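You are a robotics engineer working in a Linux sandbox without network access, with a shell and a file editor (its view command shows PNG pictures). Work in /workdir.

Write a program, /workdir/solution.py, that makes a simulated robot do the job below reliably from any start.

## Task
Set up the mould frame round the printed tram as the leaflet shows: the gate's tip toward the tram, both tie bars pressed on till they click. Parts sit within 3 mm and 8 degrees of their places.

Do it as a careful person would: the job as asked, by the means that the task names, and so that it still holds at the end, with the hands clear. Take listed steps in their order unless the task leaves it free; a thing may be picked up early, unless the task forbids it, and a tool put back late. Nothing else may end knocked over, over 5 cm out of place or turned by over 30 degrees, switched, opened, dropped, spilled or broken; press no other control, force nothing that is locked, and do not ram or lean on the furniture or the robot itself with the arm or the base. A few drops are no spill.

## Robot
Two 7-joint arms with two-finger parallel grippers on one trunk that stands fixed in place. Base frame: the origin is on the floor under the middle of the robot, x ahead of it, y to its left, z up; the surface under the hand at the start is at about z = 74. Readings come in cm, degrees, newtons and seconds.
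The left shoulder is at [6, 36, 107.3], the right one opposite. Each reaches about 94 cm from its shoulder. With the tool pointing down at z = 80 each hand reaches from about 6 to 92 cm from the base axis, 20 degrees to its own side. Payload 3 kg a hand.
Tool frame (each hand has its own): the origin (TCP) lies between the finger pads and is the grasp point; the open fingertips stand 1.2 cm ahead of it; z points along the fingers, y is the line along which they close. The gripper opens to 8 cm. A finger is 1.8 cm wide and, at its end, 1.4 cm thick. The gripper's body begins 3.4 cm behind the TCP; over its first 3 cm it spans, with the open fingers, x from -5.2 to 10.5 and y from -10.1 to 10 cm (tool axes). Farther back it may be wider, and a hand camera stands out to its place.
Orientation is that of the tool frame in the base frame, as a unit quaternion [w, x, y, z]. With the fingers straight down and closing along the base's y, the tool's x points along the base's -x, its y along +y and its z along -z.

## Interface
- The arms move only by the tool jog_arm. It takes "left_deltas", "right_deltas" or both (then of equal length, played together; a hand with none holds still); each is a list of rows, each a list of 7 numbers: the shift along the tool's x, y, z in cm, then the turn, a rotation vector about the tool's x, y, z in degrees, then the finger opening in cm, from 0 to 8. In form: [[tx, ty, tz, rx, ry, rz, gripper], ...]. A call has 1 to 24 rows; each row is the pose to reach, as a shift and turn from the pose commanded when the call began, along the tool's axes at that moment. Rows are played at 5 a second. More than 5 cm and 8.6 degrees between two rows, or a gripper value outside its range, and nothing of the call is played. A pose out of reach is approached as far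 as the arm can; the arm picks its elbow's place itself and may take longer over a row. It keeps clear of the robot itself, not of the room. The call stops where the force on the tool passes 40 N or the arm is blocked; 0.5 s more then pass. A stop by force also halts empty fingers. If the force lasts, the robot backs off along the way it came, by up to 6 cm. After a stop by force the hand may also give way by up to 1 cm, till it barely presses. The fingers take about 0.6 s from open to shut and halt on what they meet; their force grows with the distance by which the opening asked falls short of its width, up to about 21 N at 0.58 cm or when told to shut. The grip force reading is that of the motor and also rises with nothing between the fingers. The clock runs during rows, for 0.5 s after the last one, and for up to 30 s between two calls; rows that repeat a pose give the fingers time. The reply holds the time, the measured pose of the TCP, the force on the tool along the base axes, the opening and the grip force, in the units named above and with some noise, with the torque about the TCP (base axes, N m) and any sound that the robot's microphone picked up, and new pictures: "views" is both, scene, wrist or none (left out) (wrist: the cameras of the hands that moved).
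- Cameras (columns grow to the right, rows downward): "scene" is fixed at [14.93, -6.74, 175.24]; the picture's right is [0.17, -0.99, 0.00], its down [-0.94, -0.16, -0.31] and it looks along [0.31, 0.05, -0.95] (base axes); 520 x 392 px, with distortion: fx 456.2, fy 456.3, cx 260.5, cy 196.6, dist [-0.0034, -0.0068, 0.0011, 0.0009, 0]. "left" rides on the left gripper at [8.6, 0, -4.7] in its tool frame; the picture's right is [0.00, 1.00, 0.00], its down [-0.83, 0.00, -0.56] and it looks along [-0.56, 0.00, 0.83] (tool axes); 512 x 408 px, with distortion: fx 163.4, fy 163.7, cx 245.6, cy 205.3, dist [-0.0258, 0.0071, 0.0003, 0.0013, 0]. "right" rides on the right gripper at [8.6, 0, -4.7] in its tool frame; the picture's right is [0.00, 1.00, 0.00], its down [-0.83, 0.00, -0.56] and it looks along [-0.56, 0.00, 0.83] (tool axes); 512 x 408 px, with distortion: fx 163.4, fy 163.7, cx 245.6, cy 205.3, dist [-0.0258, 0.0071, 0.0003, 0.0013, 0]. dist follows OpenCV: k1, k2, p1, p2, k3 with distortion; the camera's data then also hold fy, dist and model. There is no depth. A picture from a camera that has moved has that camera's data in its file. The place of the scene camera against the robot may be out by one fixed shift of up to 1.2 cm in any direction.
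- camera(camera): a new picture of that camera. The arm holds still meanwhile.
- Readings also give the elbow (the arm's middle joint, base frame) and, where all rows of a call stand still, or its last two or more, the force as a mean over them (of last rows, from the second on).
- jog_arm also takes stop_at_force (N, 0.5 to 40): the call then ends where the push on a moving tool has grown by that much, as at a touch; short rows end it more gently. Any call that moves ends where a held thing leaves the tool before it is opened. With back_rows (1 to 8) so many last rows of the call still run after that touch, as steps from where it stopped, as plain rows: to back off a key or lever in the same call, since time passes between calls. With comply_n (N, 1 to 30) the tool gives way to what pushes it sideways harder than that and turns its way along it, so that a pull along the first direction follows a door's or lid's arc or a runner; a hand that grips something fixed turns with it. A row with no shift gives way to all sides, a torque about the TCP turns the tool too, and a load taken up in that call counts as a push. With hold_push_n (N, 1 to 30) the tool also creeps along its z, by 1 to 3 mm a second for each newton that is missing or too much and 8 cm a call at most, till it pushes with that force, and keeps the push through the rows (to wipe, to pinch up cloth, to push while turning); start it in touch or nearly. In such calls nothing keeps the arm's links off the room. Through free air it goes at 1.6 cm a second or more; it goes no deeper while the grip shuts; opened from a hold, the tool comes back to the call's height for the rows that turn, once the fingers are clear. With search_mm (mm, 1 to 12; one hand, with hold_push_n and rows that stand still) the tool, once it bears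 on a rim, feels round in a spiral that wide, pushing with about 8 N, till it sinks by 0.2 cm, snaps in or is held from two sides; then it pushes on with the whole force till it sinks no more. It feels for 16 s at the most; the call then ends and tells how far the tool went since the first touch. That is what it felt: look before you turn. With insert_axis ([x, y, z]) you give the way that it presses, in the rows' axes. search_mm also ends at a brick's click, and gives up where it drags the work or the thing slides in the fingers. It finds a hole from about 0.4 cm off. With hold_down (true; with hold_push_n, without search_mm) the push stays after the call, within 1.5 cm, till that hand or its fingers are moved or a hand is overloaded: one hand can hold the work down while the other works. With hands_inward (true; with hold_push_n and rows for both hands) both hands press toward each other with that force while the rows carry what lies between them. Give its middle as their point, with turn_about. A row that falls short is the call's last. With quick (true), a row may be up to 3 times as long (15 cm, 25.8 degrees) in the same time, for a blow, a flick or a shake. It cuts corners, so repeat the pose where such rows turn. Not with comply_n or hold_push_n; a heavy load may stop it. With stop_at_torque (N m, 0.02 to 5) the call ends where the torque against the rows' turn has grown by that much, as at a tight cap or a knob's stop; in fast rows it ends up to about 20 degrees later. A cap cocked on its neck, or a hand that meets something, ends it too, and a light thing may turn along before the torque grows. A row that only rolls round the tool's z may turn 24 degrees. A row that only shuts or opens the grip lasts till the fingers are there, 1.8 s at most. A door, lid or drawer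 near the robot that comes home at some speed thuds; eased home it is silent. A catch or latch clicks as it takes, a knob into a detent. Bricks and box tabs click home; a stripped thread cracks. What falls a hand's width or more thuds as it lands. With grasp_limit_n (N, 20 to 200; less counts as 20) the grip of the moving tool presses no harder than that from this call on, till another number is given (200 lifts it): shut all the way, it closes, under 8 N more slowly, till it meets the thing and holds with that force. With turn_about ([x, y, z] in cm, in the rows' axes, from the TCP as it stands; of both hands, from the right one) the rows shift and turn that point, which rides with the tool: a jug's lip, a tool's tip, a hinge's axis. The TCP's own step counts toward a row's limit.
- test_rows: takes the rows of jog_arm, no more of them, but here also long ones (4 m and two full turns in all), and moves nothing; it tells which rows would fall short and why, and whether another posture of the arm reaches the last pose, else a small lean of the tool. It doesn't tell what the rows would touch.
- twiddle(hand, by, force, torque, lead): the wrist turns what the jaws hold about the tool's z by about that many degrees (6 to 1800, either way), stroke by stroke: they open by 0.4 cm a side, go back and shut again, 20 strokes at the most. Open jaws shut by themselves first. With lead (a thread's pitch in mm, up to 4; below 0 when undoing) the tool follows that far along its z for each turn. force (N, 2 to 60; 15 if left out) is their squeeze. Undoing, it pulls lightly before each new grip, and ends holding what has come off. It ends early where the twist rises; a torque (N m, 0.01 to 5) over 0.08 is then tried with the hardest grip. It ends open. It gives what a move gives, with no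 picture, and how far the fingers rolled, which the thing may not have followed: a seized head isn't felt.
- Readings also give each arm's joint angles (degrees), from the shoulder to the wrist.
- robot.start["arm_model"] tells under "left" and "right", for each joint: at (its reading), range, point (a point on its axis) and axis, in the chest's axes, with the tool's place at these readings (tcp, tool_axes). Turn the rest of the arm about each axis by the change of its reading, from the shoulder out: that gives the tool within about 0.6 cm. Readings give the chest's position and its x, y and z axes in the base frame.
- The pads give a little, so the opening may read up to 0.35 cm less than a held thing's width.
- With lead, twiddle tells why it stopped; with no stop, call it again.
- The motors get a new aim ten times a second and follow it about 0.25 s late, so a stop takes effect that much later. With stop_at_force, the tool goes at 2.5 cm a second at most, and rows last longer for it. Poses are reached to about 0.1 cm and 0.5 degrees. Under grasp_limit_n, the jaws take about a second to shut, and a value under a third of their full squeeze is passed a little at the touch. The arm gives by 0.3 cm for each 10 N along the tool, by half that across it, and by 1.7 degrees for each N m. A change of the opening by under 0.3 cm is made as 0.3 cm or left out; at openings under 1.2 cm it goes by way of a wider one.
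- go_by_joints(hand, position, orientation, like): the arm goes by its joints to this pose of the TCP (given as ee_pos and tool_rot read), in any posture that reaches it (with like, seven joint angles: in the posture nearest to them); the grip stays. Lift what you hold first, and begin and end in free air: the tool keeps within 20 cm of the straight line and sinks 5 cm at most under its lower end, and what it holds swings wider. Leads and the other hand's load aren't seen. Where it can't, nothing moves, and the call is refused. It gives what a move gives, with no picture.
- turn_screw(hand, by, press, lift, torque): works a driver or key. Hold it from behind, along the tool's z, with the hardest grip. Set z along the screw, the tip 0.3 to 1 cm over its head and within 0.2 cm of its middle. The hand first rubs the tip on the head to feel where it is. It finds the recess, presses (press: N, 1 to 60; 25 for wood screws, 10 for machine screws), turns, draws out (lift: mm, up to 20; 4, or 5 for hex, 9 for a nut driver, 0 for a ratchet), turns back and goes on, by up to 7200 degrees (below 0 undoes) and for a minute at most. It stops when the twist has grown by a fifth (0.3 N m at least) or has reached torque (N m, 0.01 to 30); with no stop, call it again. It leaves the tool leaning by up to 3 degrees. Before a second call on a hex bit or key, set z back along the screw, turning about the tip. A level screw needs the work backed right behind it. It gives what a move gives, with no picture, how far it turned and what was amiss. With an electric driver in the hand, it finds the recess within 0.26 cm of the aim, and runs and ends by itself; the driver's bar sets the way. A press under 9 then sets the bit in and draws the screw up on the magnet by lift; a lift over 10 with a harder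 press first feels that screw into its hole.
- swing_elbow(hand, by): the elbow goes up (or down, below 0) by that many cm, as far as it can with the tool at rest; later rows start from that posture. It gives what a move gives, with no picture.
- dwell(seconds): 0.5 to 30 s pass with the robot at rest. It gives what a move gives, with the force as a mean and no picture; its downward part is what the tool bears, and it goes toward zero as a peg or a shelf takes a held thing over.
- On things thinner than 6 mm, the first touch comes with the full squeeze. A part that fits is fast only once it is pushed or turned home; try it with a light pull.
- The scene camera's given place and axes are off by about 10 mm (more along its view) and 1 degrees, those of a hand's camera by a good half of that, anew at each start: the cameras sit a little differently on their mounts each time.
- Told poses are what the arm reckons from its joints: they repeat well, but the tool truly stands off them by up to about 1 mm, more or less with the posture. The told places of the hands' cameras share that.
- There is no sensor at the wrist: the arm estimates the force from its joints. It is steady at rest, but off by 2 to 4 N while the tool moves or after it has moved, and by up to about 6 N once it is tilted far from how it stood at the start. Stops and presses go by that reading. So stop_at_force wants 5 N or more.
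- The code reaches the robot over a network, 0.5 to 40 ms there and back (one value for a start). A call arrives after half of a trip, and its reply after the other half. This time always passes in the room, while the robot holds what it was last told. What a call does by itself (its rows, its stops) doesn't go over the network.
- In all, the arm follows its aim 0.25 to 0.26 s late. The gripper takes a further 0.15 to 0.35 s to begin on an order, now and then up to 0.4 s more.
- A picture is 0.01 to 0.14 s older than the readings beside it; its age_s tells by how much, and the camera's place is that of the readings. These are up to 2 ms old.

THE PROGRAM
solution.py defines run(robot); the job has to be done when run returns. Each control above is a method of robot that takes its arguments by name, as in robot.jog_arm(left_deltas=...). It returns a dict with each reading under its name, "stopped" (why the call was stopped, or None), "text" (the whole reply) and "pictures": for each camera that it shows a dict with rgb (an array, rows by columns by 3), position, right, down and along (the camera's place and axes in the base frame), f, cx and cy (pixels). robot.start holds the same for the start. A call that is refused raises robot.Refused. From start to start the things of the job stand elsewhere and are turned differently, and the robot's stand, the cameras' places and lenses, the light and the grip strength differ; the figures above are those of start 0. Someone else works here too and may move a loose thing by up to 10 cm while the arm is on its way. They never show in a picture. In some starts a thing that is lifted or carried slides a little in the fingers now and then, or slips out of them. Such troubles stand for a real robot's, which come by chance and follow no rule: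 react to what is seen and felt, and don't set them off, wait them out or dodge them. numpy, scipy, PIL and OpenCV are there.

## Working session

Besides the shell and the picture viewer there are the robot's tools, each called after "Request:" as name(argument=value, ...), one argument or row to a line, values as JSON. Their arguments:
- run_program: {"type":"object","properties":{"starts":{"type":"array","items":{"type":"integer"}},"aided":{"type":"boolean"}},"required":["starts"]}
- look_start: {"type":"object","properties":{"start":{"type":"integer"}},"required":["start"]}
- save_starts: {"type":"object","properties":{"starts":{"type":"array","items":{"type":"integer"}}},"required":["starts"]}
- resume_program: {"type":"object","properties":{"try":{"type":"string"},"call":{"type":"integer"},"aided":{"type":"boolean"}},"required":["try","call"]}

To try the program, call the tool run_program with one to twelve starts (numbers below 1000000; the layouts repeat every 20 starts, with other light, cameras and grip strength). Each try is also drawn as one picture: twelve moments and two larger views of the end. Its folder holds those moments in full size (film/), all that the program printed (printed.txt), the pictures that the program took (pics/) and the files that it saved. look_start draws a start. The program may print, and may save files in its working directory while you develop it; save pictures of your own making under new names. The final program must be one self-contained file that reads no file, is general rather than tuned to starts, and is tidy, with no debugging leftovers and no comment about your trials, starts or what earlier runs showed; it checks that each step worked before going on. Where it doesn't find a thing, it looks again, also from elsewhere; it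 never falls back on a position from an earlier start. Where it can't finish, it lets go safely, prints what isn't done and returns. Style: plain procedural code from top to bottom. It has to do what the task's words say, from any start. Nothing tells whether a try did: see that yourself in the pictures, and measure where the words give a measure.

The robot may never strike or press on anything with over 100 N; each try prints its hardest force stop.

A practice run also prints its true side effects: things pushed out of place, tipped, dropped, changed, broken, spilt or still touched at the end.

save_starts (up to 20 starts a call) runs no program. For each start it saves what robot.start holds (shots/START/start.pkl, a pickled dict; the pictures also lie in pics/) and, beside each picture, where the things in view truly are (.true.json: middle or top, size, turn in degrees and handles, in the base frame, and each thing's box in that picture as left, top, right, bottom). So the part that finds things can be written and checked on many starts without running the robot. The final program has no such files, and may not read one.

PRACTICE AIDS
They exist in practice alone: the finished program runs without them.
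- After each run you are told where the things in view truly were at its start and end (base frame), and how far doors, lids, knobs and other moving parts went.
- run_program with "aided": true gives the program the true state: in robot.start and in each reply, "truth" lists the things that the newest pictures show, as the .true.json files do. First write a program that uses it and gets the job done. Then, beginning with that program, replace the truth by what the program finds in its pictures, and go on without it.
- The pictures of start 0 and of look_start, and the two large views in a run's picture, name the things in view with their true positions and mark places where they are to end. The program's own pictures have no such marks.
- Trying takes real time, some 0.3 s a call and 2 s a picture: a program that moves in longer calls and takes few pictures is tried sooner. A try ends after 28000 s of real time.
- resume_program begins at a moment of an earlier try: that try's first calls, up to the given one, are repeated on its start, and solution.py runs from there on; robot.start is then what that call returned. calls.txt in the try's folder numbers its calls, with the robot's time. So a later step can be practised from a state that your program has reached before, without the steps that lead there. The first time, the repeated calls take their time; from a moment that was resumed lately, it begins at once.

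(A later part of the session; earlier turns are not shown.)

Request:
run_program(
  starts=[410,411,412,413,414,415,416,417,418,419],
)

```text
start 410: the program ran to its end; ended at 694 s after 444 calls; force stops 0; side effects: none; picture: runs/042_start410/film.png
truly, at the start (base frame, cm): parting bed middle [66.5, -13.5, 75.1], turned 78.0 degrees; printed tram middle [36.3, 0.7, 75.1], turned -134.0 degrees; pouring gate middle [40.5, -28.3, 74.9], turned 99.0 degrees; locating cone middle [44.8, -14.5, 74.8], turned 25.0 degrees; locating cone middle [38.9, -33.3, 74.8], turned -77.0 degrees; locating cone middle [39.1, -16.0, 74.8], turned -161.0 degrees; long mould wall middle [51.4, 17.8, 77.3], turned -75.0 degrees; long mould wall middle [47.0, 16.5, 77.3], turned -75.0 degrees; short mould wall middle [42.5, 15.3, 77.3], turned -75.0 degrees; short mould wall middle [38.1, 14.1, 77.3], turned -75.0 degrees; tie bar middle [58.8, 21.8, 74.6], turned -21.0 degrees; tie bar middle [45.7, 2.8, 74.6], turned 2.0 degrees; slotted block middle [44.7, 15.9, 74.9], turned -75.0 degrees; green plug middle [55.2, 35.7, 74.7], turned -90.0 degrees; dust filter middle [51.8, -40.5, 75.0], turned 90.0 degrees; filter housing middle [61.8, -46.5, 76.0], turned -95.0 degrees
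truly, at the end (base frame, cm): parting bed middle [52.8, -5.0, 76.3], turned -90.0 degrees; printed tram middle [52.8, -4.3, 77.4], turned -90.0 degrees; pouring gate middle [52.8, -9.0, 77.2], turned -90.0 degrees; locating cone middle [54.7, -7.8, 77.6], turned 117.0 degrees; locating cone middle [54.6, -0.3, 77.6], turned -42.0 degrees; locating cone middle [51.0, -0.2, 77.6], turned -146.0 degrees; long mould wall middle [49.7, -5.0, 77.7], turned -90.0 degrees; long mould wall middle [55.9, -5.0, 77.7], turned -90.0 degrees; short mould wall middle [52.8, 2.2, 77.7], turned 0.0 degrees; short mould wall middle [52.8, -12.2, 77.7], turned -180.0 degrees; tie bar middle [52.8, -12.2, 81.1], turned 90.0 degrees; tie bar middle [52.8, 2.3, 81.1], turned 90.0 degrees; filter fan middle [44.8, -47.0, 75.0], turned -78.0 degrees; filter chassis middle [51.8, -62.0, 75.0], turned -90.0 degrees; dust filter middle [51.8, -40.5, 75.0], turned 90.0 degrees
The mould frame is set up.

start 411: the program ran to its end; ended at 606 s after 411 calls; force stops 0; side effects: none; picture: runs/042_start411/film.png
truly, at the start (base frame, cm): parting bed middle [71.9, -3.6, 75.1], turned -78.0 degrees; printed tram middle [49.4, -0.1, 75.1], turned 144.0 degrees; pouring gate middle [47.5, -15.2, 74.9], turned 48.0 degrees; locating cone middle [55.5, -16.1, 74.8], turned -81.0 degrees; locating cone middle [60.9, -23.9, 74.8], turned 52.0 degrees; locating cone middle [45.2, -9.6, 74.8], turned 91.0 degrees; long mould wall middle [71.8, 18.7, 77.3], turned -90.0 degrees; long mould wall middle [67.2, 18.7, 77.3], turned -90.0 degrees; short mould wall middle [62.6, 18.7, 77.3], turned -90.0 degrees; short mould wall middle [58.0, 18.6, 77.3], turned -90.0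 degrees; tie bar middle [65.3, 32.1, 74.6], turned 79.0 degrees; tie bar middle [47.2, 12.2, 74.6], turned 0.0 degrees; green plug middle [60.2, 40.7, 74.7], turned -90.0 degrees; green lead middle [48.6, 44.0, 74.3]; green plug middle [60.2, 47.3, 74.7], turned -90.0 degrees; slotted block middle [64.9, 18.7, 74.9], turned -90.0 degrees
truly, at the end (base frame, cm): parting bed middle [57.8, 0.0, 76.3], turned -90.0 degrees; printed tram middle [57.8, 0.5, 77.4], turned 90.0 degrees; pouring gate middle [57.8, -4.1, 77.2], turned -90.0 degrees; locating cone middle [59.7, -2.8, 77.6], turned -79.0 degrees; locating cone middle [59.6, 4.6, 77.6], turned 43.0 degrees; long mould wall middle [54.7, 0.0, 77.7], turned -90.0 degrees; long mould wall middle [60.9, 0.0, 77.7], turned -90.0 degrees; short mould wall middle [57.8, 7.2, 77.7], turned 0.0 degrees; short mould wall middle [57.8, -7.2, 77.7], turned -180.0 degrees; tie bar middle [57.8, 7.2, 81.1], turned 90.0 degrees; tie bar middle [57.8, -7.2, 81.1], turned 90.0 degrees; yellow lead middle [48.6, 59.0, 74.3]; red lead middle [48.5, 74.0, 74.3]; green lead middle [48.6, 44.0, 74.3]; filter fan middle [49.8, -42.0, 75.0], turned -78.0 degrees; filter chassis middle [56.8, -57.0, 75.0], turned -90.0 degrees
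The mould frame is set up.

start 412: the program ran to its end; ended at 702 s after 452 calls; force stops 0; side effects: none; picture: runs/042_start412/film.png
truly, at the start (base frame, cm): parting bed middle [59.8, -2.4, 75.1], turned -66.0 degrees; printed tram middle [36.4, 0.8, 75.1], turned 167.0 degrees; pouring gate middle [37.6, -19.4, 74.9], turned 22.0 degrees; locating cone middle [38.4, 11.3, 74.8], turned 81.0 degrees; locating cone middle [60.8, -20.3, 74.8], turned 159.0 degrees; locating cone middle [47.9, -23.2, 74.8], turned -125.0 degrees; long mould wall middle [47.3, 26.0, 77.3], turned -78.0 degrees; long mould wall middle [42.8, 25.0, 77.3], turned -78.0 degrees; short mould wall middle [38.3, 24.0, 77.3], turned -78.0 degrees; short mould wall middle [33.8, 23.0, 77.3], turned -78.0 degrees; tie bar middle [63.1, 30.8, 74.6], turned 94.0 degrees; tie bar middle [39.1, -8.1, 74.6], turned 106.0 degrees; green plug middle [50.2, 45.7, 74.7], turned -90.0 degrees; slotted block middle [40.5, 24.5, 74.9], turned -78.0 degrees; green lead middle [38.6, 49.0, 74.3]; green plug middle [50.2, 52.3, 74.7], turned -90.0 degrees
truly, at the end (base frame, cm): parting bed middle [47.8, 5.0, 76.3], turned -90.0 degrees; printed tram middle [47.8, 5.6, 77.4], turned 90.0 degrees; pouring gate middle [47.9, 0.9, 77.2], turned -90.0 degrees; locating cone middle [49.7, 2.2, 77.6], turned 118.0 degrees; locating cone middle [46.0, 9.7, 77.6], turned -170.0 degrees; locating cone middle [49.6, 9.7, 77.6], turned -94.0 degrees; long mould wall middle [44.7, 5.0, 77.7], turned -90.0 degrees; long mould wall middle [51.0, 5.0, 77.7], turned -90.0 degrees; short mould wall middle [47.8, 12.2, 77.7], turned 0.0 degrees; short mould wall middle [47.8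, -2.2, 77.7], turned 0.0 degrees; tie bar middle [47.8, 12.2, 81.1], turned 90.0 degrees; tie bar middle [47.8, -2.2, 81.1], turned 90.0 degrees; yellow lead middle [38.5, 64.0, 74.3]; green lead middle [38.6, 49.0, 74.3]; filter chassis middle [46.8, -52.0, 75.0], turned -90.0 degrees; yellow plug middle [50.1, 60.7, 74.7], turned -90.0 degrees
tie bar: it lies otherwise than it seemed to
The mould frame is set up.

start 413: the program ran to its end; ended at 641 s after 425 calls; force stops 0; side effects: none; picture: runs/042_start413/film.png
truly, at the start (base frame, cm): parting bed middle [63.4, -26.3, 75.1], turned 24.0 degrees; printed tram middle [48.6, 0.3, 75.1], turned -170.0 degrees; pouring gate middle [40.1, -13.5, 74.9], turned 104.0 degrees; locating cone middle [66.1, -17.3, 74.8], turned -110.0 degrees; locating cone middle [48.7, -12.1, 74.8], turned -27.0 degrees; locating cone middle [54.1, -13.0, 74.8], turned 125.0 degrees; long mould wall middle [61.5, 25.8, 77.3], turned -81.0 degrees; long mould wall middle [56.9, 25.1, 77.3], turned -81.0 degrees; short mould wall middle [52.4, 24.4, 77.3], turned -81.0 degrees; short mould wall middle [47.8, 23.7, 77.3], turned -81.0 degrees; tie bar middle [68.2, 10.2, 74.6], turned -143.0 degrees; tie bar middle [39.2, 28.0, 74.6], turned -129.0 degrees; slotted block middle [54.6, 24.7, 74.9], turned -81.0 degrees; dust filter middle [56.8, -35.5, 75.0], turned 90.0 degrees; green plug middle [60.2, 40.7, 74.7], turned -90.0 degrees; filter fan middle [49.8, -42.0, 75.0], turned -78.0 degrees
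truly, at the end (base frame, cm): parting bed middle [57.8, 0.0, 76.3], turned -90.0 degrees; printed tram middle [57.8, 0.6, 77.4], turned 90.0 degrees; pouring gate middle [57.8, -4.1, 77.2], turned -89.0 degrees; locating cone middle [59.6, 4.7, 77.6], turned -85.0 degrees; locating cone middle [56.0, 4.7, 77.6], turned -12.0 degrees; locating cone middle [59.7, -2.8, 77.6], turned 156.0 degrees; long mould wall middle [54.7, 0.1, 77.7], turned -90.0 degrees; long mould wall middle [60.9, 0.0, 77.7], turned -90.0 degrees; short mould wall middle [57.8, 7.3, 77.7], turned 0.0 degrees; short mould wall middle [57.8, -7.2, 77.7], turned 0.0 degrees; tie bar middle [57.8, 7.3, 81.1], turned 90.0 degrees; tie bar middle [57.8, -7.2, 81.1], turned -90.0 degrees; yellow lead middle [48.6, 59.0, 74.3]; red lead middle [48.5, 74.0, 74.3]; green lead middle [48.6, 44.0, 74.3]; filter fan middle [49.8, -42.0, 75.0], turned -78.0 degrees
tram: it is not where it was seen
The mould frame is set up.

start 414: the program ran to its end; ended at 746 s after 485 calls; force stops 1, the hardest at 40 N; side effects: none; picture: runs/042_start414/film.png
truly, at the start (base frame, cm): parting bed middle [56.0, -11.2, 75.1], turned 90.0 degrees; printed tram middle [34.4, 8.9, 75.1], turned -24.0 degrees; pouring gate middle [45.9, 3.7, 74.9], turned -119.0 degrees; locating cone middle [43.3, -4.3, 74.8], turned 162.0 degrees; locating cone middle [66.0, 0.4, 74.8], turned 131.0 degrees; locating cone middle [37.1, -2.6, 74.8], turned -55.0 degrees; long mould wall middle [54.1, 34.7, 77.3], turned -61.0 degrees; long mould wall middle [50.1, 32.5, 77.3], turned -61.0 degrees; short mould wall middle [46.0, 30.3, 77.3], turned -61.0 degrees; short mould wall middle [42.0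, 28.1, 77.3], turned -61.0 degrees; tie bar middle [41.2, 15.1, 74.6], turned 18.0 degrees; tie bar middle [61.6, 29.4, 74.6], turned -18.0 degrees; slotted block middle [48.1, 31.4, 74.9], turned -61.0 degrees; green lead middle [43.6, 54.0, 74.3]; green plug middle [55.2, 50.7, 74.7], turned -90.0 degrees; green plug middle [55.2, 57.3, 74.7], turned -90.0 degrees
truly, at the end (base frame, cm): parting bed middle [52.8, 10.0, 76.3], turned -90.0 degrees; printed tram middle [52.8, 10.6, 77.4], turned -90.0 degrees; pouring gate middle [52.8, 6.0, 77.2], turned -90.0 degrees; locating cone middle [51.0, 14.7, 77.6], turned 168.0 degrees; locating cone middle [54.7, 7.2, 77.6], turned 103.0 degrees; locating cone middle [54.6, 14.7, 77.6], turned -100.0 degrees; long mould wall middle [49.7, 10.0, 77.7], turned -90.0 degrees; long mould wall middle [55.9, 10.0, 77.7], turned -90.0 degrees; short mould wall middle [52.8, 17.2, 77.7], turned 0.0 degrees; short mould wall middle [52.8, 2.8, 77.7], turned 0.0 degrees; tie bar middle [52.8, 17.2, 81.1], turned 90.0 degrees; tie bar middle [52.8, 2.8, 81.1], turned 90.0 degrees; green lead middle [43.6, 54.0, 74.3]; yellow lead middle [43.6, 69.0, 74.3]; green plug middle [55.2, 57.3, 74.7], turned -90.0 degrees; filter chassis middle [51.8, -47.0, 75.0], turned -90.0 degrees
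bed: it is not where it was seen
gate: it does not slide
The mould frame is set up.

start 415: the program ran to its end; ended at 880 s after 554 calls; force stops 0; side effects: none; picture: runs/042_start415/film.png
truly, at the start (base frame, cm): parting bed middle [52.4, -24.8, 75.1], turned 94.0 degrees; printed tram middle [48.6, 1.8, 75.1], turned -133.0 degrees; pouring gate middle [47.3, -4.5, 74.9], turned -26.0 degrees; locating cone middle [59.6, 15.8, 74.8], turned 22.0 degrees; locating cone middle [51.8, -9.3, 74.8], turned 158.0 degrees; locating cone middle [41.9, -19.5, 74.8], turned 87.0 degrees; long mould wall middle [66.0, 25.2, 77.3], turned -89.0 degrees; long mould wall middle [61.4, 25.2, 77.3], turned -89.0 degrees; short mould wall middle [56.8, 25.1, 77.3], turned -89.0 degrees; short mould wall middle [52.2, 25.0, 77.3], turned -89.0 degrees; tie bar middle [66.9, -4.4, 74.6], turned -3.0 degrees; tie bar middle [47.6, 15.2, 74.6], turned 8.0 degrees; slotted block middle [59.1, 25.1, 74.9], turned -89.0 degrees; mould leaflet middle [87.0, -1.8, 87.3], turned -106.0 degrees; green plug middle [60.2, 40.7, 74.7], turned -90.0 degrees; green lead middle [48.6, 44.0, 74.3]
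truly, at the end (base frame, cm): parting bed middle [57.8, 0.0, 76.3], turned -90.0 degrees; printed tram middle [57.8, 0.7, 77.4], turned -90.0 degrees; pouring gate middle [57.7, -4.0, 77.2], turned -89.0 degrees; locating cone middle [59.6, 4.7, 77.6], turned 70.0 degrees; locating cone middle [59.6, -2.8, 77.6], turned 96.0 degrees; locating cone middle [56.0, 4.7, 77.6], turned 108.0 degrees; long mould wall middle [54.7, 0.1, 77.7], turned -90.0 degrees; long mould wall middle [60.9, 0.0, 77.7], turned -90.0 degrees; short mould wall middle [57.8, 7.2, 77.7], turned 0.0 degrees; short mould wall middle [57.8, -7.2, 77.7], turned 0.0 degrees; tie bar middle [57.8, 7.3, 81.1], turned -90.0 degrees; tie bar middle [57.8, -7.2, 81.1], turned 90.0 degrees; filter fan middle [49.8, -42.0, 75.0], turned -78.0 degrees; filter chassis middle [56.8, -57.0, 75.0], turned -90.0 degrees
bed: the hand met something on its way down
cone: it does not go in
tram: it lies otherwise than it seemed to
The mould frame is set up.

start 416: the program ran to its end; ended at 595 s after 394 calls; force stops 0; side effects: none; picture: runs/042_start416/film.png
truly, at the start (base frame, cm): parting bed middle [61.2, -18.7, 75.1], turned 112.0 degrees; printed tram middle [47.6, -11.1, 75.1], turned 0.0 degrees; pouring gate middle [61.9, 0.2, 74.9], turned 159.0 degrees; locating cone middle [45.9, -22.5, 74.8], turned 124.0 degrees; locating cone middle [66.4, 8.1, 74.8], turned 60.0 degrees; locating cone middle [38.5, -17.8, 74.8], turned 74.0 degrees; long mould wall middle [48.5, 30.2, 77.3], turned -72.0 degrees; long mould wall middle [44.1, 28.8, 77.3], turned -72.0 degrees; short mould wall middle [39.7, 27.3, 77.3], turned -72.0 degrees; short mould wall middle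 [35.3, 25.9, 77.3], turned -72.0 degrees; tie bar middle [62.5, 24.5, 74.6], turned -148.0 degrees; tie bar middle [43.7, 0.0, 74.6], turned 129.0 degrees; slotted block middle [41.9, 28.1, 74.9], turned -72.0 degrees; dust filter middle [51.8, -30.5, 75.0], turned 90.0 degrees; filter housing middle [61.8, -36.5, 76.0], turned -95.0 degrees; green plug middle [55.2, 45.7, 74.7], turned -90.0 degrees
truly, at the end (base frame, cm): parting bed middle [52.8, 5.0, 76.3], turned -90.0 degrees; printed tram middle [52.8, 5.6, 77.4], turned 90.0 degrees; pouring gate middle [52.8, 1.0, 77.2], turned -89.0 degrees; locating cone middle [54.6, 9.7, 77.6], turned 155.0 degrees; locating cone middle [54.7, 2.2, 77.6], turned -22.0 degrees; locating cone middle [51.0, 9.7, 77.6], turned 90.0 degrees; long mould wall middle [49.6, 5.0, 77.7], turned -90.0 degrees; long mould wall middle [55.9, 5.0, 77.7], turned -90.0 degrees; short mould wall middle [52.8, 12.2, 77.7], turned 0.0 degrees; short mould wall middle [52.8, -2.2, 77.7], turned 0.0 degrees; tie bar middle [52.8, -2.2, 81.1], turned -90.0 degrees; tie bar middle [52.8, 12.3, 81.1], turned 90.0 degrees; yellow lead middle [43.5, 64.0, 74.3]; green lead middle [43.6, 49.0, 74.3]; filter chassis middle [51.8, -52.0, 75.0], turned -90.0 degrees; red lead middle [43.5, 79.0, 74.3]
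bed: it is not where it was seen
The mould frame is set up.

start 417: the program ran to its end; ended at 674 s after 439 calls; force stops 0; side effects: none; picture: runs/042_start417/film.png
truly, at the start (base frame, cm): parting bed middle [63.8, -8.0, 75.1], turned 117.0 degrees; printed tram middle [40.9, -18.6, 75.1], turned 48.0 degrees; pouring gate middle [53.7, -23.6, 74.9], turned -143.0 degrees; locating cone middle [38.2, -31.5, 74.8], turned 121.0 degrees; locating cone middle [43.2, -26.5, 74.8], turned -117.0 degrees; locating cone middle [49.8, -34.2, 74.8], turned 106.0 degrees; long mould wall middle [60.4, 19.6, 77.3], turned -88.0 degrees; long mould wall middle [55.8, 19.4, 77.3], turned -88.0 degrees; short mould wall middle [51.2, 19.2, 77.3], turned -88.0 degrees; short mould wall middle [46.7, 19.0, 77.3], turned -88.0 degrees; tie bar middle [63.2, 4.4, 74.6], turned 72.0 degrees; tie bar middle [42.7, 2.7, 74.6], turned -126.0 degrees; slotted block middle [53.5, 19.3, 74.9], turned -88.0 degrees; green plug middle [55.2, 35.7, 74.7], turned -90.0 degrees; dust filter middle [51.8, -40.5, 75.0], turned 90.0 degrees; filter housing middle [61.8, -46.5, 76.0], turned -95.0 degrees
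truly, at the end (base frame, cm): parting bed middle [52.8, -5.0, 76.3], turned -90.0 degrees; printed tram middle [52.8, -4.4, 77.4], turned 90.0 degrees; pouring gate middle [52.8, -9.1, 77.2], turned -89.0 degrees; locating cone middle [54.7, -7.8, 77.6], turned 151.0 degrees; locating cone middle [54.6, -0.3, 77.6], turned -84.0 degrees; locating cone middle [51.0, -0.4, 77.6], turned 149.0 degrees; long mould wall middle [49.6, -5.0, 77.7], turned -90.0 degrees; long mould wall middle [55.9, -5.0, 77.7], turned -90.0 degrees; short mould wall middle [52.8, -12.2, 77.8], turned 180.0 degrees; short mould wall middle [52.8, 2.3, 77.7], turned -180.0 degrees; tie bar middle [52.8, 2.2, 81.1], turned 90.0 degrees; tie bar middle [52.8, -12.2, 81.1], turned -90.0 degrees; yellow lead middle [43.6, 54.0, 74.3]; red lead middle [43.5, 69.0, 74.3]; filter fan middle [44.8, -47.0, 75.0], turned -78.0 degrees; filter chassis middle [51.8, -62.0, 75.0], turned -90.0 degrees
tie bar: the fingers did not shut on it
The mould frame is set up.

start 418: the program ran to its end; ended at 665 s after 436 calls; force stops 0; side effects: none; picture: runs/042_start418/film.png
truly, at the start (base frame, cm): parting bed middle [66.5, -14.7, 75.1], turned -93.0 degrees; printed tram middle [49.4, -21.6, 75.1], turned -141.0 degrees; pouring gate middle [58.9, -27.6, 74.9], turned 52.0 degrees; locating cone middle [43.7, 0.3, 74.8], turned 91.0 degrees; locating cone middle [51.8, 12.4, 74.8], turned 64.0 degrees; locating cone middle [49.6, 1.4, 74.8], turned -176.0 degrees; long mould wall middle [69.4, 21.0, 77.3], turned -125.0 degrees; long mould wall middle [65.6, 23.6, 77.3], turned -125.0 degrees; short mould wall middle [61.8, 26.2, 77.3], turned -125.0 degrees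; short mould wall middle [58.1, 28.8, 77.3], turned -125.0 degrees; tie bar middle [43.1, 10.8, 74.6], turned -37.0 degrees; tie bar middle [65.4, 8.5, 74.6], turned -153.0 degrees; dust filter middle [56.8, -35.5, 75.0], turned 90.0 degrees; filter housing middle [66.8, -41.5, 76.0], turned -95.0 degrees; filter fan middle [49.8, -42.0, 75.0], turned -78.0 degrees; slotted block middle [63.7, 24.9, 74.9], turned -125.0 degrees
truly, at the end (base frame, cm): parting bed middle [57.8, 0.0, 76.3], turned -90.0 degrees; printed tram middle [57.7, 0.6, 77.4], turned -90.0 degrees; pouring gate middle [57.8, -4.1, 77.2], turned -90.0 degrees; locating cone middle [59.6, -2.8, 77.6], turned 14.0 degrees; locating cone middle [59.6, 4.7, 77.6], turned -129.0 degrees; long mould wall middle [61.0, 0.1, 77.7], turned -90.0 degrees; long mould wall middle [54.7, 0.0, 77.7], turned 90.0 degrees; short mould wall middle [57.8, 7.3, 77.7], turned 180.0 degrees; short mould wall middle [57.8, -7.2, 77.7], turned -180.0 degrees; tie bar middle [57.8, -7.2, 81.1], turned 90.0 degrees; tie bar middle [57.8, 7.3, 81.1], turned -90.0 degrees; yellow lead middle [48.6, 59.0, 74.3]; red lead middle [48.5, 74.0, 74.3]; green lead middle [48.6, 44.0, 74.3]; filter fan middle [49.8, -42.0, 75.0], turned -78.0 degrees; filter chassis middle [56.8, -57.0, 75.0], turned -90.0 degrees
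The mould frame is set up.

start 419: the program ran to its end; ended at 580 s after 394 calls; force stops 0; side effects: none; picture: runs/042_start419/film.png
truly, at the start (base frame, cm): parting bed middle [65.3, -10.6, 75.1], turned 97.0 degrees; printed tram middle [64.0, 4.4, 75.1], turned 57.0 degrees; pouring gate middle [35.8, -8.8, 74.9], turned -54.0 degrees; locating cone middle [40.5, -5.7, 74.8], turned -106.0 degrees; locating cone middle [56.9, -13.2, 74.8], turned -81.0 degrees; locating cone middle [39.5, -1.4, 74.8], turned 36.0 degrees; long mould wall middle [51.9, 25.7, 77.3], turned -126.0 degrees; long mould wall middle [48.1, 28.4, 77.3], turned -126.0 degrees; short mould wall middle [44.4, 31.1, 77.3], turned -126.0 degrees; short mould wall middle [40.7, 33.8, 77.3], turned -126.0 degrees; tie bar middle [63.5, 24.9, 74.6], turned -99.0 degrees; tie bar middle [61.6, 34.0, 74.6], turned 145.0 degrees; green plug middle [55.2, 45.7, 74.7], turned -90.0 degrees; slotted block middle [46.3, 29.7, 74.9], turned -126.0 degrees; green plug middle [55.2, 52.3, 74.7], turned -90.0 degrees; green lead middle [43.6, 49.0, 74.3]
truly, at the end (base frame, cm): parting bed middle [52.8, 5.0, 76.3], turned -90.0 degrees; printed tram middle [52.8, 5.6, 77.4], turned 91.0 degrees; pouring gate middle [52.8, 0.9, 77.2], turned -89.0 degrees; locating cone middle [54.5, 9.7, 77.6], turned -138.0 degrees; locating cone middle [51.0, 9.7, 77.6], turned -56.0 degrees; locating cone middle [54.7, 2.2, 77.6], turned 30.0 degrees; long mould wall middle [56.0, 5.0, 77.7], turned -90.0 degrees; long mould wall middle [49.6, 5.0, 77.7], turned -90.0 degrees; short mould wall middle [52.8, 12.3, 77.7], turned 0.0 degrees; short mould wall middle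 [52.8, -2.2, 77.7], turned -180.0 degrees; tie bar middle [52.8, -2.2, 81.1], turned -90.0 degrees; tie bar middle [52.8, 12.2, 81.1], turned 90.0 degrees; yellow lead middle [43.6, 64.0, 74.3]; green lead middle [43.6, 49.0, 74.3]; filter chassis middle [51.8, -52.0, 75.0], turned -90.0 degrees; red lead middle [43.5, 79.0, 74.3]
tie bar: the hand met something on its way down
The mould frame is set up.
```

```bash
cd /workdir; python endpics.py 042
```

```text
(no output)
```

View /workdir/ends_042.png

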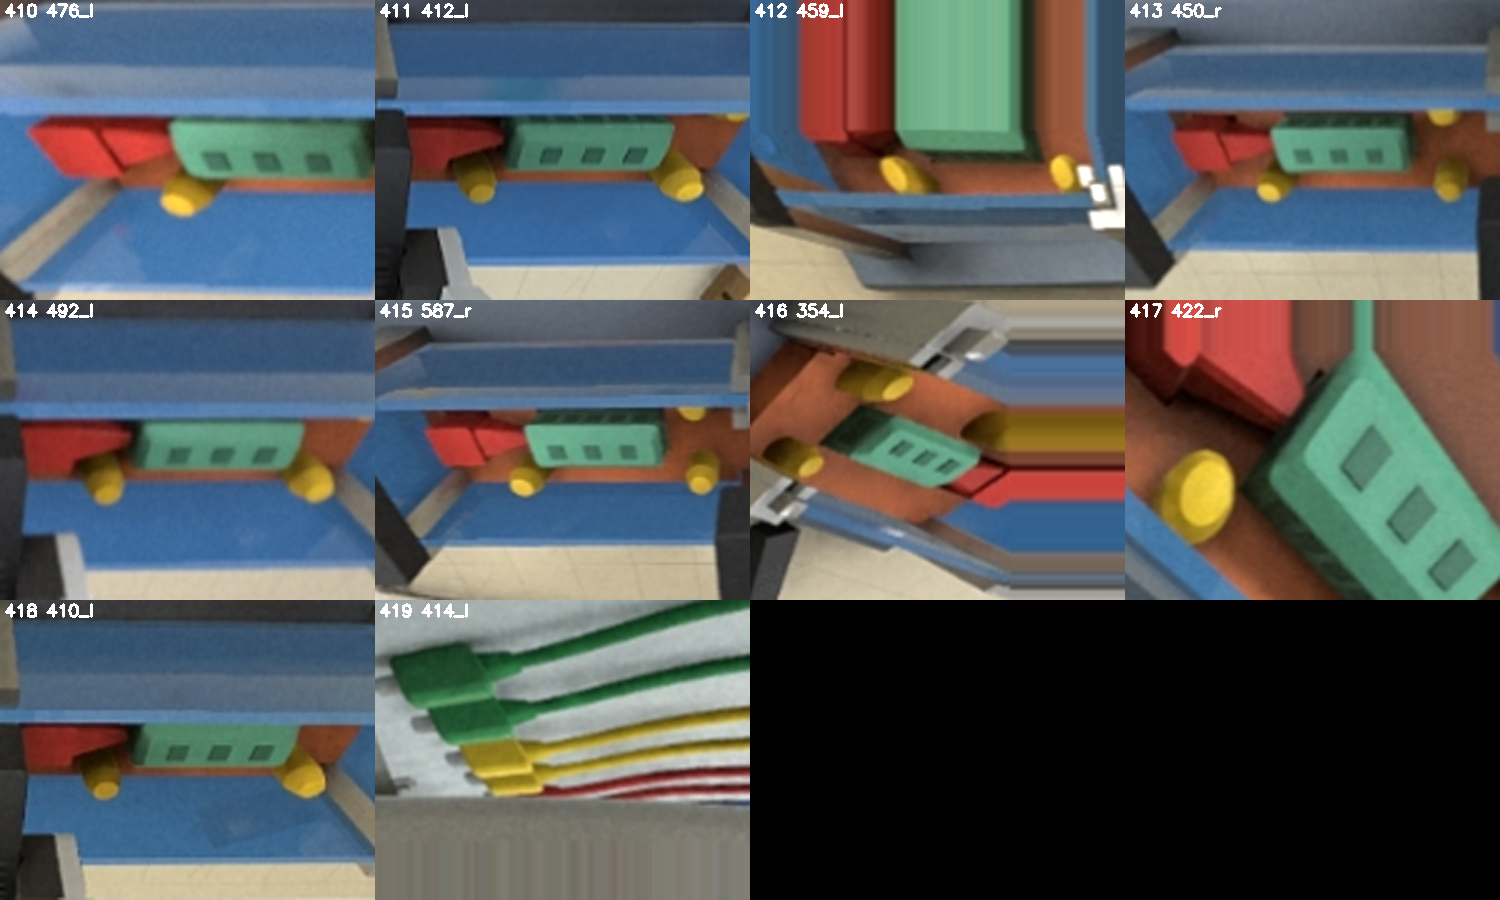

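Request:
run_program(
  starts=[420,421,422,423,424,425,426,427,428,429],
)

```text
start 420: the program ran to its end; ended at 664 s after 434 calls; force stops 0; side effects: none; picture: runs/043_start420/film.png
truly, at the start (base frame, cm): parting bed middle [66.2, -24.2, 75.1], turned -96.0 degrees; printed tram middle [60.8, 2.5, 75.1], turned 73.0 degrees; pouring gate middle [67.8, -6.8, 74.9], turned 36.0 degrees; locating cone middle [58.8, -12.8, 74.8], turned -63.0 degrees; locating cone middle [40.1, -16.6, 74.8], turned 0.0 degrees; locating cone middle [48.1, -21.7, 74.8], turned -35.0 degrees; long mould wall middle [47.7, 20.3, 77.3], turned -62.0 degrees; long mould wall middle [43.6, 18.2, 77.3], turned -62.0 degrees; short mould wall middle [39.5, 16.0, 77.3], turned -62.0 degrees; short mould wall middle [35.5, 13.9, 77.3], turned -62.0 degrees; tie bar middle [66.0, 24.0, 74.6], turned -35.0 degrees; tie bar middle [41.5, -10.3, 74.6], turned -24.0 degrees; filter housing middle [61.8, -41.5, 76.0], turned -95.0 degrees; dust filter middle [51.8, -35.5, 75.0], turned 90.0 degrees; slotted block middle [41.6, 17.1, 74.9], turned -62.0 degrees; green plug middle [55.2, 40.7, 74.7], turned -90.0 degrees
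truly, at the end (base frame, cm): parting bed middle [52.8, 0.0, 76.3], turned -90.0 degrees; printed tram middle [52.8, 0.6, 77.4], turned 90.0 degrees; pouring gate middle [52.8, -4.0, 77.2], turned -89.0 degrees; locating cone middle [54.6, -2.8, 77.6], turned -136.0 degrees; locating cone middle [51.0, 4.7, 77.6], turned 16.0 degrees; locating cone middle [54.6, 4.7, 77.6], turned -57.0 degrees; long mould wall middle [56.0, 0.0, 77.7], turned -90.0 degrees; long mould wall middle [49.7, 0.0, 77.7], turned -90.0 degrees; short mould wall middle [52.8, 7.2, 77.7], turned 0.0 degrees; short mould wall middle [52.8, -7.2, 77.7], turned -180.0 degrees; tie bar middle [52.8, 7.3, 81.1], turned 90.0 degrees; tie bar middle [52.8, -7.2, 81.1], turned -90.0 degrees; yellow lead middle [43.6, 59.0, 74.3]; red lead middle [43.5, 74.0, 74.3]; filter chassis middle [51.8, -57.0, 75.0], turned -90.0 degrees; filter fan middle [44.8, -42.0, 75.0], turned -78.0 degrees
gate: it is not where it was seen
The mould frame is set up.

start 421: the program ran to its end; ended at 567 s after 386 calls; force stops 0; side effects: none; picture: runs/043_start421/film.png
truly, at the start (base frame, cm): parting bed middle [39.7, 8.8, 75.1], turned 15.0 degrees; printed tram middle [58.5, -16.5, 75.1], turned -91.0 degrees; pouring gate middle [39.1, -14.6, 74.9], turned -40.0 degrees; locating cone middle [69.2, -2.8, 74.8], turned -120.0 degrees; locating cone middle [54.3, -18.5, 74.8], turned -7.0 degrees; locating cone middle [42.0, -3.9, 74.8], turned 21.0 degrees; long mould wall middle [61.4, 26.9, 77.3], turned -123.0 degrees; long mould wall middle [57.6, 29.3, 77.3], turned -123.0 degrees; short mould wall middle [53.7, 31.8, 77.3], turned -123.0 degrees; short mould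 wall middle [49.8, 34.3, 77.3], turned -123.0 degrees; tie bar middle [40.2, 20.6, 74.6], turned 126.0 degrees; tie bar middle [58.9, -7.0, 74.6], turned 166.0 degrees; slotted block middle [55.6, 30.6, 74.9], turned -123.0 degrees; green plug middle [55.2, 50.7, 74.7], turned -90.0 degrees; green lead middle [43.5, 54.0, 74.3]; dust filter middle [51.8, -25.5, 75.0], turned 90.0 degrees
truly, at the end (base frame, cm): parting bed middle [52.8, 10.0, 76.3], turned -90.0 degrees; printed tram middle [52.8, 10.7, 77.4], turned -90.0 degrees; pouring gate middle [52.9, 6.1, 77.2], turned -90.0 degrees; locating cone middle [54.7, 7.2, 77.6], turned 135.0 degrees; locating cone middle [54.6, 14.8, 77.6], turned -7.0 degrees; locating cone middle [51.1, 14.7, 77.6], turned 32.0 degrees; long mould wall middle [55.9, 10.0, 77.7], turned -90.0 degrees; long mould wall middle [49.7, 10.1, 77.7], turned -90.0 degrees; short mould wall middle [52.8, 17.2, 77.7], turned 0.0 degrees; short mould wall middle [52.8, 2.8, 77.7], turned 180.0 degrees; tie bar middle [52.8, 17.3, 81.1], turned -90.0 degrees; tie bar middle [52.8, 2.8, 81.1], turned 90.0 degrees; filter chassis middle [51.8, -47.0, 75.0], turned -90.0 degrees
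cone: it is not where it was seen
The mould frame is set up.

start 422: the program ran to its end; ended at 626 s after 415 calls; force stops 0; side effects: none; picture: runs/043_start422/film.png
truly, at the start (base frame, cm): parting bed middle [76.3, -19.9, 75.1], turned -87.0 degrees; printed tram middle [65.3, -21.3, 75.1], turned 10.0 degrees; pouring gate middle [44.5, -23.1, 74.9], turned 34.0 degrees; locating cone middle [48.8, -3.3, 74.8], turned -118.0 degrees; locating cone middle [52.6, 4.1, 74.8], turned -6.0 degrees; locating cone middle [72.7, 3.8, 74.8], turned -101.0 degrees; long mould wall middle [62.5, 17.2, 77.3], turned -100.0 degrees; long mould wall middle [58.0, 18.0, 77.3], turned -100.0 degrees; short mould wall middle [53.4, 18.8, 77.3], turned -100.0 degrees; short mould wall middle [48.9, 19.5, 77.3], turned -100.0 degrees; tie bar middle [86.9, 16.2, 74.6], turned -119.0 degrees; tie bar middle [71.2, 9.7, 74.6], turned 59.0 degrees; slotted block middle [55.7, 18.4, 74.9], turned -100.0 degrees; green plug middle [65.2, 35.7, 74.7], turned -90.0 degrees; green lead middle [53.6, 39.0, 74.3]; green plug middle [65.2, 42.3, 74.7], turned -90.0 degrees
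truly, at the end (base frame, cm): parting bed middle [62.8, -5.0, 76.3], turned -90.0 degrees; printed tram middle [62.8, -4.4, 77.4], turned -90.0 degrees; pouring gate middle [62.8, -9.0, 77.2], turned -90.0 degrees; locating cone middle [64.6, -0.3, 77.6], turned 14.0 degrees; locating cone middle [64.7, -7.8, 77.6], turned -57.0 degrees; long mould wall middle [59.7, -5.0, 77.7], turned -90.0 degrees; long mould wall middle [65.9, -5.0, 77.7], turned -90.0 degrees; short mould wall middle [62.8, -12.2, 77.7], turned 180.0 degrees; short mould wall middle [62.8, 2.2, 77.7], turned 0.0 degrees; tie bar middle [62.8, 2.2, 81.1], turned -90.0 degrees; tie bar middle [62.8, -12.2, 81.1], turned 90.0 degrees; yellow lead middle [53.6, 54.0, 74.3]; red lead middle [53.5, 69.0, 74.3]; filter fan middle [54.8, -47.0, 75.0], turned -78.0 degrees
The mould frame is set up.

start 423: the program ran to its end; ended at 704 s after 456 calls; force stops 0; side effects: none; picture: runs/043_start423/film.png
truly, at the start (base frame, cm): parting bed middle [66.5, -17.7, 75.1], turned 33.0 degrees; printed tram middle [53.0, -16.1, 75.1], turned -103.0 degrees; pouring gate middle [64.2, -1.6, 75.2], turned -34.0 degrees; locating cone middle [48.5, -3.6, 74.8], turned 154.0 degrees; locating cone middle [70.0, 1.8, 74.8], turned 106.0 degrees; locating cone middle [47.0, -0.1, 74.8], turned 128.0 degrees; long mould wall middle [55.2, 23.1, 77.3], turned -67.0 degrees; long mould wall middle [51.0, 21.3, 77.3], turned -67.0 degrees; short mould wall middle [46.7, 19.5, 77.3], turned -67.0 degrees; short mould wall middle [42.5, 17.6, 77.3], turned -67.0 degrees; tie bar middle [73.7, 11.6, 74.6], turned 175.0 degrees; tie bar middle [43.9, 6.9, 74.6], turned -65.0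 degrees; green plug middle [60.2, 40.7, 74.7], turned -90.0 degrees; slotted block middle [48.9, 20.4, 74.9], turned -67.0 degrees; green plug middle [60.2, 47.3, 74.7], turned -90.0 degrees; dust filter middle [56.8, -35.5, 75.0], turned 90.0 degrees
truly, at the end (base frame, cm): parting bed middle [57.8, 0.0, 76.3], turned -90.0 degrees; printed tram middle [57.8, 0.6, 77.4], turned -90.0 degrees; pouring gate middle [57.9, -3.9, 77.2], turned -90.0 degrees; locating cone middle [59.6, 4.7, 77.6], turned 101.0 degrees; locating cone middle [59.7, -2.8, 77.6], turned 155.0 degrees; locating cone middle [56.0, 4.7, 77.6], turned 125.0 degrees; long mould wall middle [54.7, 0.0, 77.7], turned -90.0 degrees; long mould wall middle [60.9, 0.0, 77.7], turned -90.0 degrees; short mould wall middle [57.8, 7.3, 77.7], turned 0.0 degrees; short mould wall middle [57.8, -7.2, 77.7], turned 180.0 degrees; tie bar middle [57.8, 7.3, 81.1], turned -90.0 degrees; tie bar middle [57.8, -7.2, 81.1], turned -90.0 degrees; yellow lead middle [48.6, 59.0, 74.3]; red lead middle [48.5, 74.0, 74.3]; green lead middle [48.6, 44.0, 74.3]; filter fan middle [49.8, -42.0, 75.0], turned -78.0 degrees
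bed: it is not where it was seen
The mould frame is set up.

start 424: the program ran to its end; ended at 607 s after 401 calls; force stops 0; side effects: none; picture: runs/043_start424/film.png
truly, at the start (base frame, cm): parting bed middle [56.5, -10.7, 75.1], turned 90.0 degrees; printed tram middle [36.5, -22.2, 75.1], turned -129.0 degrees; pouring gate middle [36.9, -9.9, 74.9], turned 22.0 degrees; locating cone middle [32.2, -9.4, 74.8], turned 92.0 degrees; locating cone middle [39.9, -28.0, 74.8], turned 131.0 degrees; locating cone middle [54.7, -0.1, 74.8], turned 109.0 degrees; long mould wall middle [49.2, 29.6, 77.3], turned -59.0 degrees; long mould wall middle [45.3, 27.2, 77.3], turned -59.0 degrees; short mould wall middle [41.4, 24.8, 77.3], turned -59.0 degrees; short mould wall middle [37.4, 22.4, 77.3], turned -59.0 degrees; tie bar middle [61.4, 33.2, 74.6], turned -14.0 degrees; tie bar middle [38.4, 0.0, 74.6], turned 13.0 degrees; slotted block middle [43.3, 26.0, 74.9], turned -59.0 degrees; filter housing middle [56.8, -36.5, 76.0], turned -95.0 degrees; dust filter middle [46.8, -30.5, 75.0], turned 90.0 degrees; green plug middle [50.2, 45.7, 74.7], turned -90.0 degrees
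truly, at the end (base frame, cm): parting bed middle [47.8, 5.0, 76.3], turned -90.0 degrees; printed tram middle [47.8, 5.6, 77.4], turned -90.0 degrees; pouring gate middle [47.9, 0.9, 77.2], turned -90.0 degrees; locating cone middle [49.6, 9.7, 77.6], turned 17.0 degrees; locating cone middle [49.7, 2.2, 77.6], turned 10.0 degrees; long mould wall middle [44.6, 5.1, 77.7], turned -90.0 degrees; long mould wall middle [50.9, 5.0, 77.7], turned -90.0 degrees; short mould wall middle [47.8, -2.2, 77.7], turned 0.0 degrees; short mould wall middle [47.8, 12.3, 77.7], turned 0.0 degrees; tie bar middle [47.8, -2.2, 81.1], turned 90.0 degrees; tie bar middle [47.8, 12.2, 81.1], turned 90.0 degrees; yellow lead middle [38.5, 64.0, 74.3]; green lead middle [38.6, 49.0, 74.3]; filter chassis middle [46.8, -52.0, 75.0], turned -90.0 degrees; yellow plug middle [50.1, 60.7, 74.7], turned -90.0 degrees; yellow plug middle [50.1, 67.3, 74.7], turned -90.0 degrees
The mould frame is set up.

start 425: the program ran to its end; ended at 708 s after 461 calls; force stops 0; side effects: none; picture: runs/043_start425/film.png
truly, at the start (base frame, cm): parting bed middle [55.2, -15.8, 75.1], turned -76.0 degrees; printed tram middle [35.3, -28.1, 75.1], turned 42.0 degrees; pouring gate middle [38.7, 5.8, 74.9], turned 137.0 degrees; locating cone middle [35.5, -22.5, 74.8], turned -78.0 degrees; locating cone middle [34.1, -17.9, 74.8], turned -119.0 degrees; locating cone middle [41.0, -7.6, 74.8], turned 15.0 degrees; long mould wall middle [54.1, 26.0, 77.3], turned -101.0 degrees; long mould wall middle [49.5, 26.8, 77.3], turned -101.0 degrees; short mould wall middle [45.0, 27.7, 77.3], turned -101.0 degrees; short mould wall middle [40.5, 28.6, 77.3], turned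 -101.0 degrees; tie bar middle [39.2, 14.1, 74.6], turned 29.0 degrees; tie bar middle [62.5, 33.8, 74.6], turned -109.0 degrees; dust filter middle [51.8, -30.5, 75.0], turned 90.0 degrees; green plug middle [55.2, 45.7, 74.7], turned -90.0 degrees; filter housing middle [61.8, -36.5, 76.0], turned -95.0 degrees; slotted block middle [47.3, 27.3, 74.9], turned -101.0 degrees
truly, at the end (base frame, cm): parting bed middle [52.8, 5.0, 76.3], turned -90.0 degrees; printed tram middle [52.7, 5.6, 77.4], turned 90.0 degrees; pouring gate middle [52.8, 1.0, 77.2], turned -90.0 degrees; locating cone middle [54.7, 2.2, 77.6], turned -59.0 degrees; locating cone middle [51.0, 9.7, 77.6], turned -103.0 degrees; locating cone middle [54.6, 9.7, 77.6], turned 16.0 degrees; long mould wall middle [55.9, 5.0, 77.7], turned -90.0 degrees; long mould wall middle [49.6, 5.0, 77.7], turned -90.0 degrees; short mould wall middle [52.8, -2.2, 77.7], turned 0.0 degrees; short mould wall middle [52.8, 12.2, 77.7], turned 180.0 degrees; tie bar middle [52.8, -2.2, 81.1], turned 90.0 degrees; tie bar middle [52.8, 12.3, 81.1], turned -90.0 degrees; filter chassis middle [51.8, -52.0, 75.0], turned -90.0 degrees; filter fan middle [44.8, -37.0, 75.0], turned -78.0 degrees
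gate: the fingers did not shut on it
short wall: it does not go in
The mould frame is set up.

start 426: the program ran to its end; ended at 816 s after 518 calls; force stops 1, the hardest at 40 N; side effects: none; picture: runs/043_start426/film.png
truly, at the start (base frame, cm): parting bed middle [58.2, -23.6, 75.1], turned 175.0 degrees; printed tram middle [39.5, -12.7, 75.1], turned -22.0 degrees; pouring gate middle [39.0, 6.2, 74.9], turned 101.0 degrees; locating cone middle [45.4, -18.3, 74.8], turned 117.0 degrees; locating cone middle [33.2, -3.6, 74.8], turned -6.0 degrees; locating cone middle [55.7, 8.2, 74.8], turned 122.0 degrees; long mould wall middle [55.6, 18.0, 77.3], turned -121.0 degrees; long mould wall middle [51.6, 20.3, 77.3], turned -121.0 degrees; short mould wall middle [47.7, 22.7, 77.3], turned -121.0 degrees; short mould wall middle [43.7, 25.0, 77.3], turned -121.0 degrees; tie bar middle [59.5, -4.2, 74.6], turned -2.0 degrees; tie bar middle [63.9, 10.1, 74.6], turned -171.0 degrees; filter housing middle [56.8, -41.5, 76.0], turned -95.0 degrees; dust filter middle [46.8, -35.5, 75.0], turned 90.0 degrees; slotted block middle [49.6, 21.5, 74.9], turned -121.0 degrees; green plug middle [50.2, 40.7, 74.7], turned -90.0 degrees
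truly, at the end (base frame, cm): parting bed middle [47.8, 0.0, 76.3], turned -90.0 degrees; printed tram middle [47.8, 0.6, 77.4], turned -90.0 degrees; pouring gate middle [47.8, -3.9, 77.2], turned -90.0 degrees; locating cone middle [46.0, 4.7, 77.6], turned 139.0 degrees; locating cone middle [49.6, 4.7, 77.6], turned -20.0 degrees; locating cone middle [49.7, -2.7, 77.6], turned -162.0 degrees; long mould wall middle [50.9, 0.0, 77.7], turned -90.0 degrees; long mould wall middle [44.7, 0.0, 77.7], turned -90.0 degrees; short mould wall middle [47.8, 7.2, 77.7], turned 0.0 degrees; short mould wall middle [47.8, -7.2, 77.7], turned 0.0 degrees; tie bar middle [47.8, -7.2, 81.1], turned -90.0 degrees; tie bar middle [47.8, 7.2, 81.1], turned -90.0 degrees; yellow lead middle [38.6, 59.0, 74.3]; filter chassis middle [46.8, -57.0, 75.0], turned -90.0 degrees; green lead middle [38.6, 44.0, 74.3]; yellow plug middle [50.2, 55.7, 74.7], turned -90.0 degrees
tie bar: it is not where it was seen
The mould frame is set up.

start 427: the program ran to its end; ended at 777 s after 501 calls; force stops 0; side effects: none; picture: runs/043_start427/film.png
truly, at the start (base frame, cm): parting bed middle [60.2, -18.4, 75.1], turned 55.0 degrees; printed tram middle [39.9, -11.6, 75.1], turned 98.0 degrees; pouring gate middle [34.6, -36.0, 74.9], turned -53.0 degrees; locating cone middle [39.5, 9.3, 74.8], turned 107.0 degrees; locating cone middle [35.8, -0.3, 74.8], turned 83.0 degrees; locating cone middle [47.5, -24.8, 74.8], turned 146.0 degrees; long mould wall middle [58.1, 22.6, 77.3], turned -69.0 degrees; long mould wall middle [53.8, 20.9, 77.3], turned -69.0 degrees; short mould wall middle [49.5, 19.2, 77.3], turned -69.0 degrees; short mould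 wall middle [45.2, 17.6, 77.3], turned -69.0 degrees; tie bar middle [58.6, 3.8, 74.6], turned 172.0 degrees; tie bar middle [29.6, 8.3, 74.6], turned -167.0 degrees; green plug middle [50.2, 35.7, 74.7], turned -90.0 degrees; green plug middle [50.2, 42.3, 74.7], turned -90.0 degrees; slotted block middle [51.7, 20.1, 74.9], turned -69.0 degrees; green lead middle [38.6, 39.0, 74.3]
truly, at the end (base frame, cm): parting bed middle [47.8, -5.0, 76.3], turned -90.0 degrees; printed tram middle [47.8, -4.4, 77.4], turned -90.0 degrees; pouring gate middle [47.8, -9.0, 77.2], turned -90.0 degrees; locating cone middle [49.7, -7.8, 77.6], turned 107.0 degrees; locating cone middle [49.6, -0.3, 77.6], turned 54.0 degrees; long mould wall middle [44.7, -5.0, 77.7], turned -90.0 degrees; long mould wall middle [51.0, -5.0, 77.7], turned -90.0 degrees; short mould wall middle [47.8, 2.2, 77.7], turned 0.0 degrees; short mould wall middle [47.8, -12.2, 77.7], turned 180.0 degrees; tie bar middle [47.8, 2.2, 81.1], turned -90.0 degrees; tie bar middle [47.8, -12.2, 81.1], turned 90.0 degrees; filter fan middle [39.8, -47.0, 75.0], turned -78.0 degrees; filter chassis middle [46.8, -62.0, 75.0], turned -90.0 degrees; dust filter middle [46.8, -40.5, 75.0], turned 90.0 degrees; filter housing middle [56.8, -46.5, 76.0], turned -95.0 degrees
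cone: it is not between the fingers
The mould frame is set up.

start 428: the program ran to its end; ended at 599 s after 396 calls; force stops 0; side effects: none; picture: runs/043_start428/film.png
truly, at the start (base frame, cm): parting bed middle [58.0, -17.7, 75.1], turned 89.0 degrees; printed tram middle [41.1, -16.7, 75.1], turned 74.0 degrees; pouring gate middle [29.5, -6.2, 74.9], turned -87.0 degrees; locating cone middle [41.3, 2.8, 74.8], turned -39.0 degrees; locating cone middle [28.7, -0.7, 74.8], turned -62.0 degrees; locating cone middle [29.9, -15.8, 74.8], turned -132.0 degrees; long mould wall middle [60.8, 26.6, 77.3], turned -68.0 degrees; long mould wall middle [56.6, 25.0, 77.3], turned -69.0 degrees; short mould wall middle [52.3, 23.3, 77.3], turned -69.0 degrees; short mould wall middle [48.0, 21.6, 77.3], turned -69.0 degrees; tie bar middle [33.8, 0.8, 74.6], turned 169.0 degrees; tie bar middle [34.6, 33.4, 74.6], turned -43.0 degrees; mould leaflet middle [80.9, -4.2, 87.3], turned -87.0 degrees; slotted block middle [54.4, 24.1, 74.9], turned -69.0 degrees; green plug middle [50.2, 40.7, 74.7], turned -90.0 degrees; green plug middle [50.2, 47.3, 74.7], turned -90.0 degrees
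truly, at the end (base frame, cm): parting bed middle [47.8, 0.0, 76.3], turned -90.0 degrees; printed tram middle [47.8, 0.5, 77.4], turned 89.0 degrees; pouring gate middle [47.8, -4.0, 77.2], turned -90.0 degrees; locating cone middle [49.7, -2.8, 77.6], turned -122.0 degrees; locating cone middle [49.6, 4.7, 77.6], turned -131.0 degrees; long mould wall middle [44.7, 0.0, 77.7], turned -90.0 degrees; long mould wall middle [51.0, 0.0, 77.7], turned -90.0 degrees; short mould wall middle [47.8, 7.2, 77.7], turned 0.0 degrees; short mould wall middle [47.8, -7.3, 77.7], turned -180.0 degrees; tie bar middle [47.8, -7.2, 81.1], turned 90.0 degrees; tie bar middle [47.8, 7.2, 81.1], turned 90.0 degrees; filter chassis middle [46.8, -57.0, 75.0], turned -90.0 degrees; filter fan middle [39.8, -42.0, 75.0], turned -78.0 degrees
tram: the fingers did not shut on it
The mould frame is set up.

start 429: the program ran to its end; ended at 742 s after 472 calls; force stops 0; side effects: none; picture: runs/043_start429/film.png
truly, at the start (base frame, cm): parting bed middle [61.8, -7.7, 75.1], turned 81.0 degrees; printed tram middle [51.6, -22.3, 75.1], turned 9.0 degrees; pouring gate middle [66.6, 13.9, 74.9], turned 173.0 degrees; locating cone middle [35.1, 0.5, 74.8], turned 87.0 degrees; locating cone middle [45.6, -1.9, 74.8], turned 104.0 degrees; locating cone middle [38.6, -12.2, 74.8], turned -52.0 degrees; long mould wall middle [55.9, 25.6, 77.3], turned -91.0 degrees; long mould wall middle [51.3, 25.7, 77.3], turned -91.0 degrees; short mould wall middle [46.7, 25.8, 77.3], turned -91.0 degrees; short mould wall middle [42.1, 25.9, 77.3], turned -91.0 degrees; tie bar middle [45.2, 13.1, 74.6], turned 171.0 degrees; tie bar middle [44.8, 35.5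, 74.6], turned -170.0 degrees; slotted block middle [49.0, 25.7, 74.9], turned -91.0 degrees; mould leaflet middle [84.4, 0.3, 87.3], turned -92.0 degrees; green lead middle [43.6, 49.0, 74.3]; green plug middle [55.2, 45.7, 74.7], turned -90.0 degrees
truly, at the end (base frame, cm): parting bed middle [52.8, 5.0, 76.3], turned -90.0 degrees; printed tram middle [52.8, 5.6, 77.4], turned 90.0 degrees; pouring gate middle [52.8, 0.9, 77.2], turned -90.0 degrees; locating cone middle [54.6, 9.7, 77.6], turned 82.0 degrees; locating cone middle [54.7, 2.2, 77.6], turned 63.0 degrees; locating cone middle [51.0, 9.7, 77.6], turned -53.0 degrees; long mould wall middle [49.7, 5.0, 77.7], turned -90.0 degrees; long mould wall middle [55.9, 5.0, 77.7], turned -90.0 degrees; short mould wall middle [52.8, 12.2, 77.7], turned 0.0 degrees; short mould wall middle [52.8, -2.2, 77.7], turned 0.0 degrees; tie bar middle [52.8, 12.3, 81.1], turned -90.0 degrees; tie bar middle [52.8, -2.2, 81.1], turned -90.0 degrees; yellow lead middle [43.5, 64.0, 74.3]; green lead middle [43.6, 49.0, 74.3]; filter chassis middle [51.8, -52.0, 75.0], turned -90.0 degrees; red lead middle [43.5, 79.0, 74.3]
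cone: it is not where it was seen
The mould frame is set up.
```

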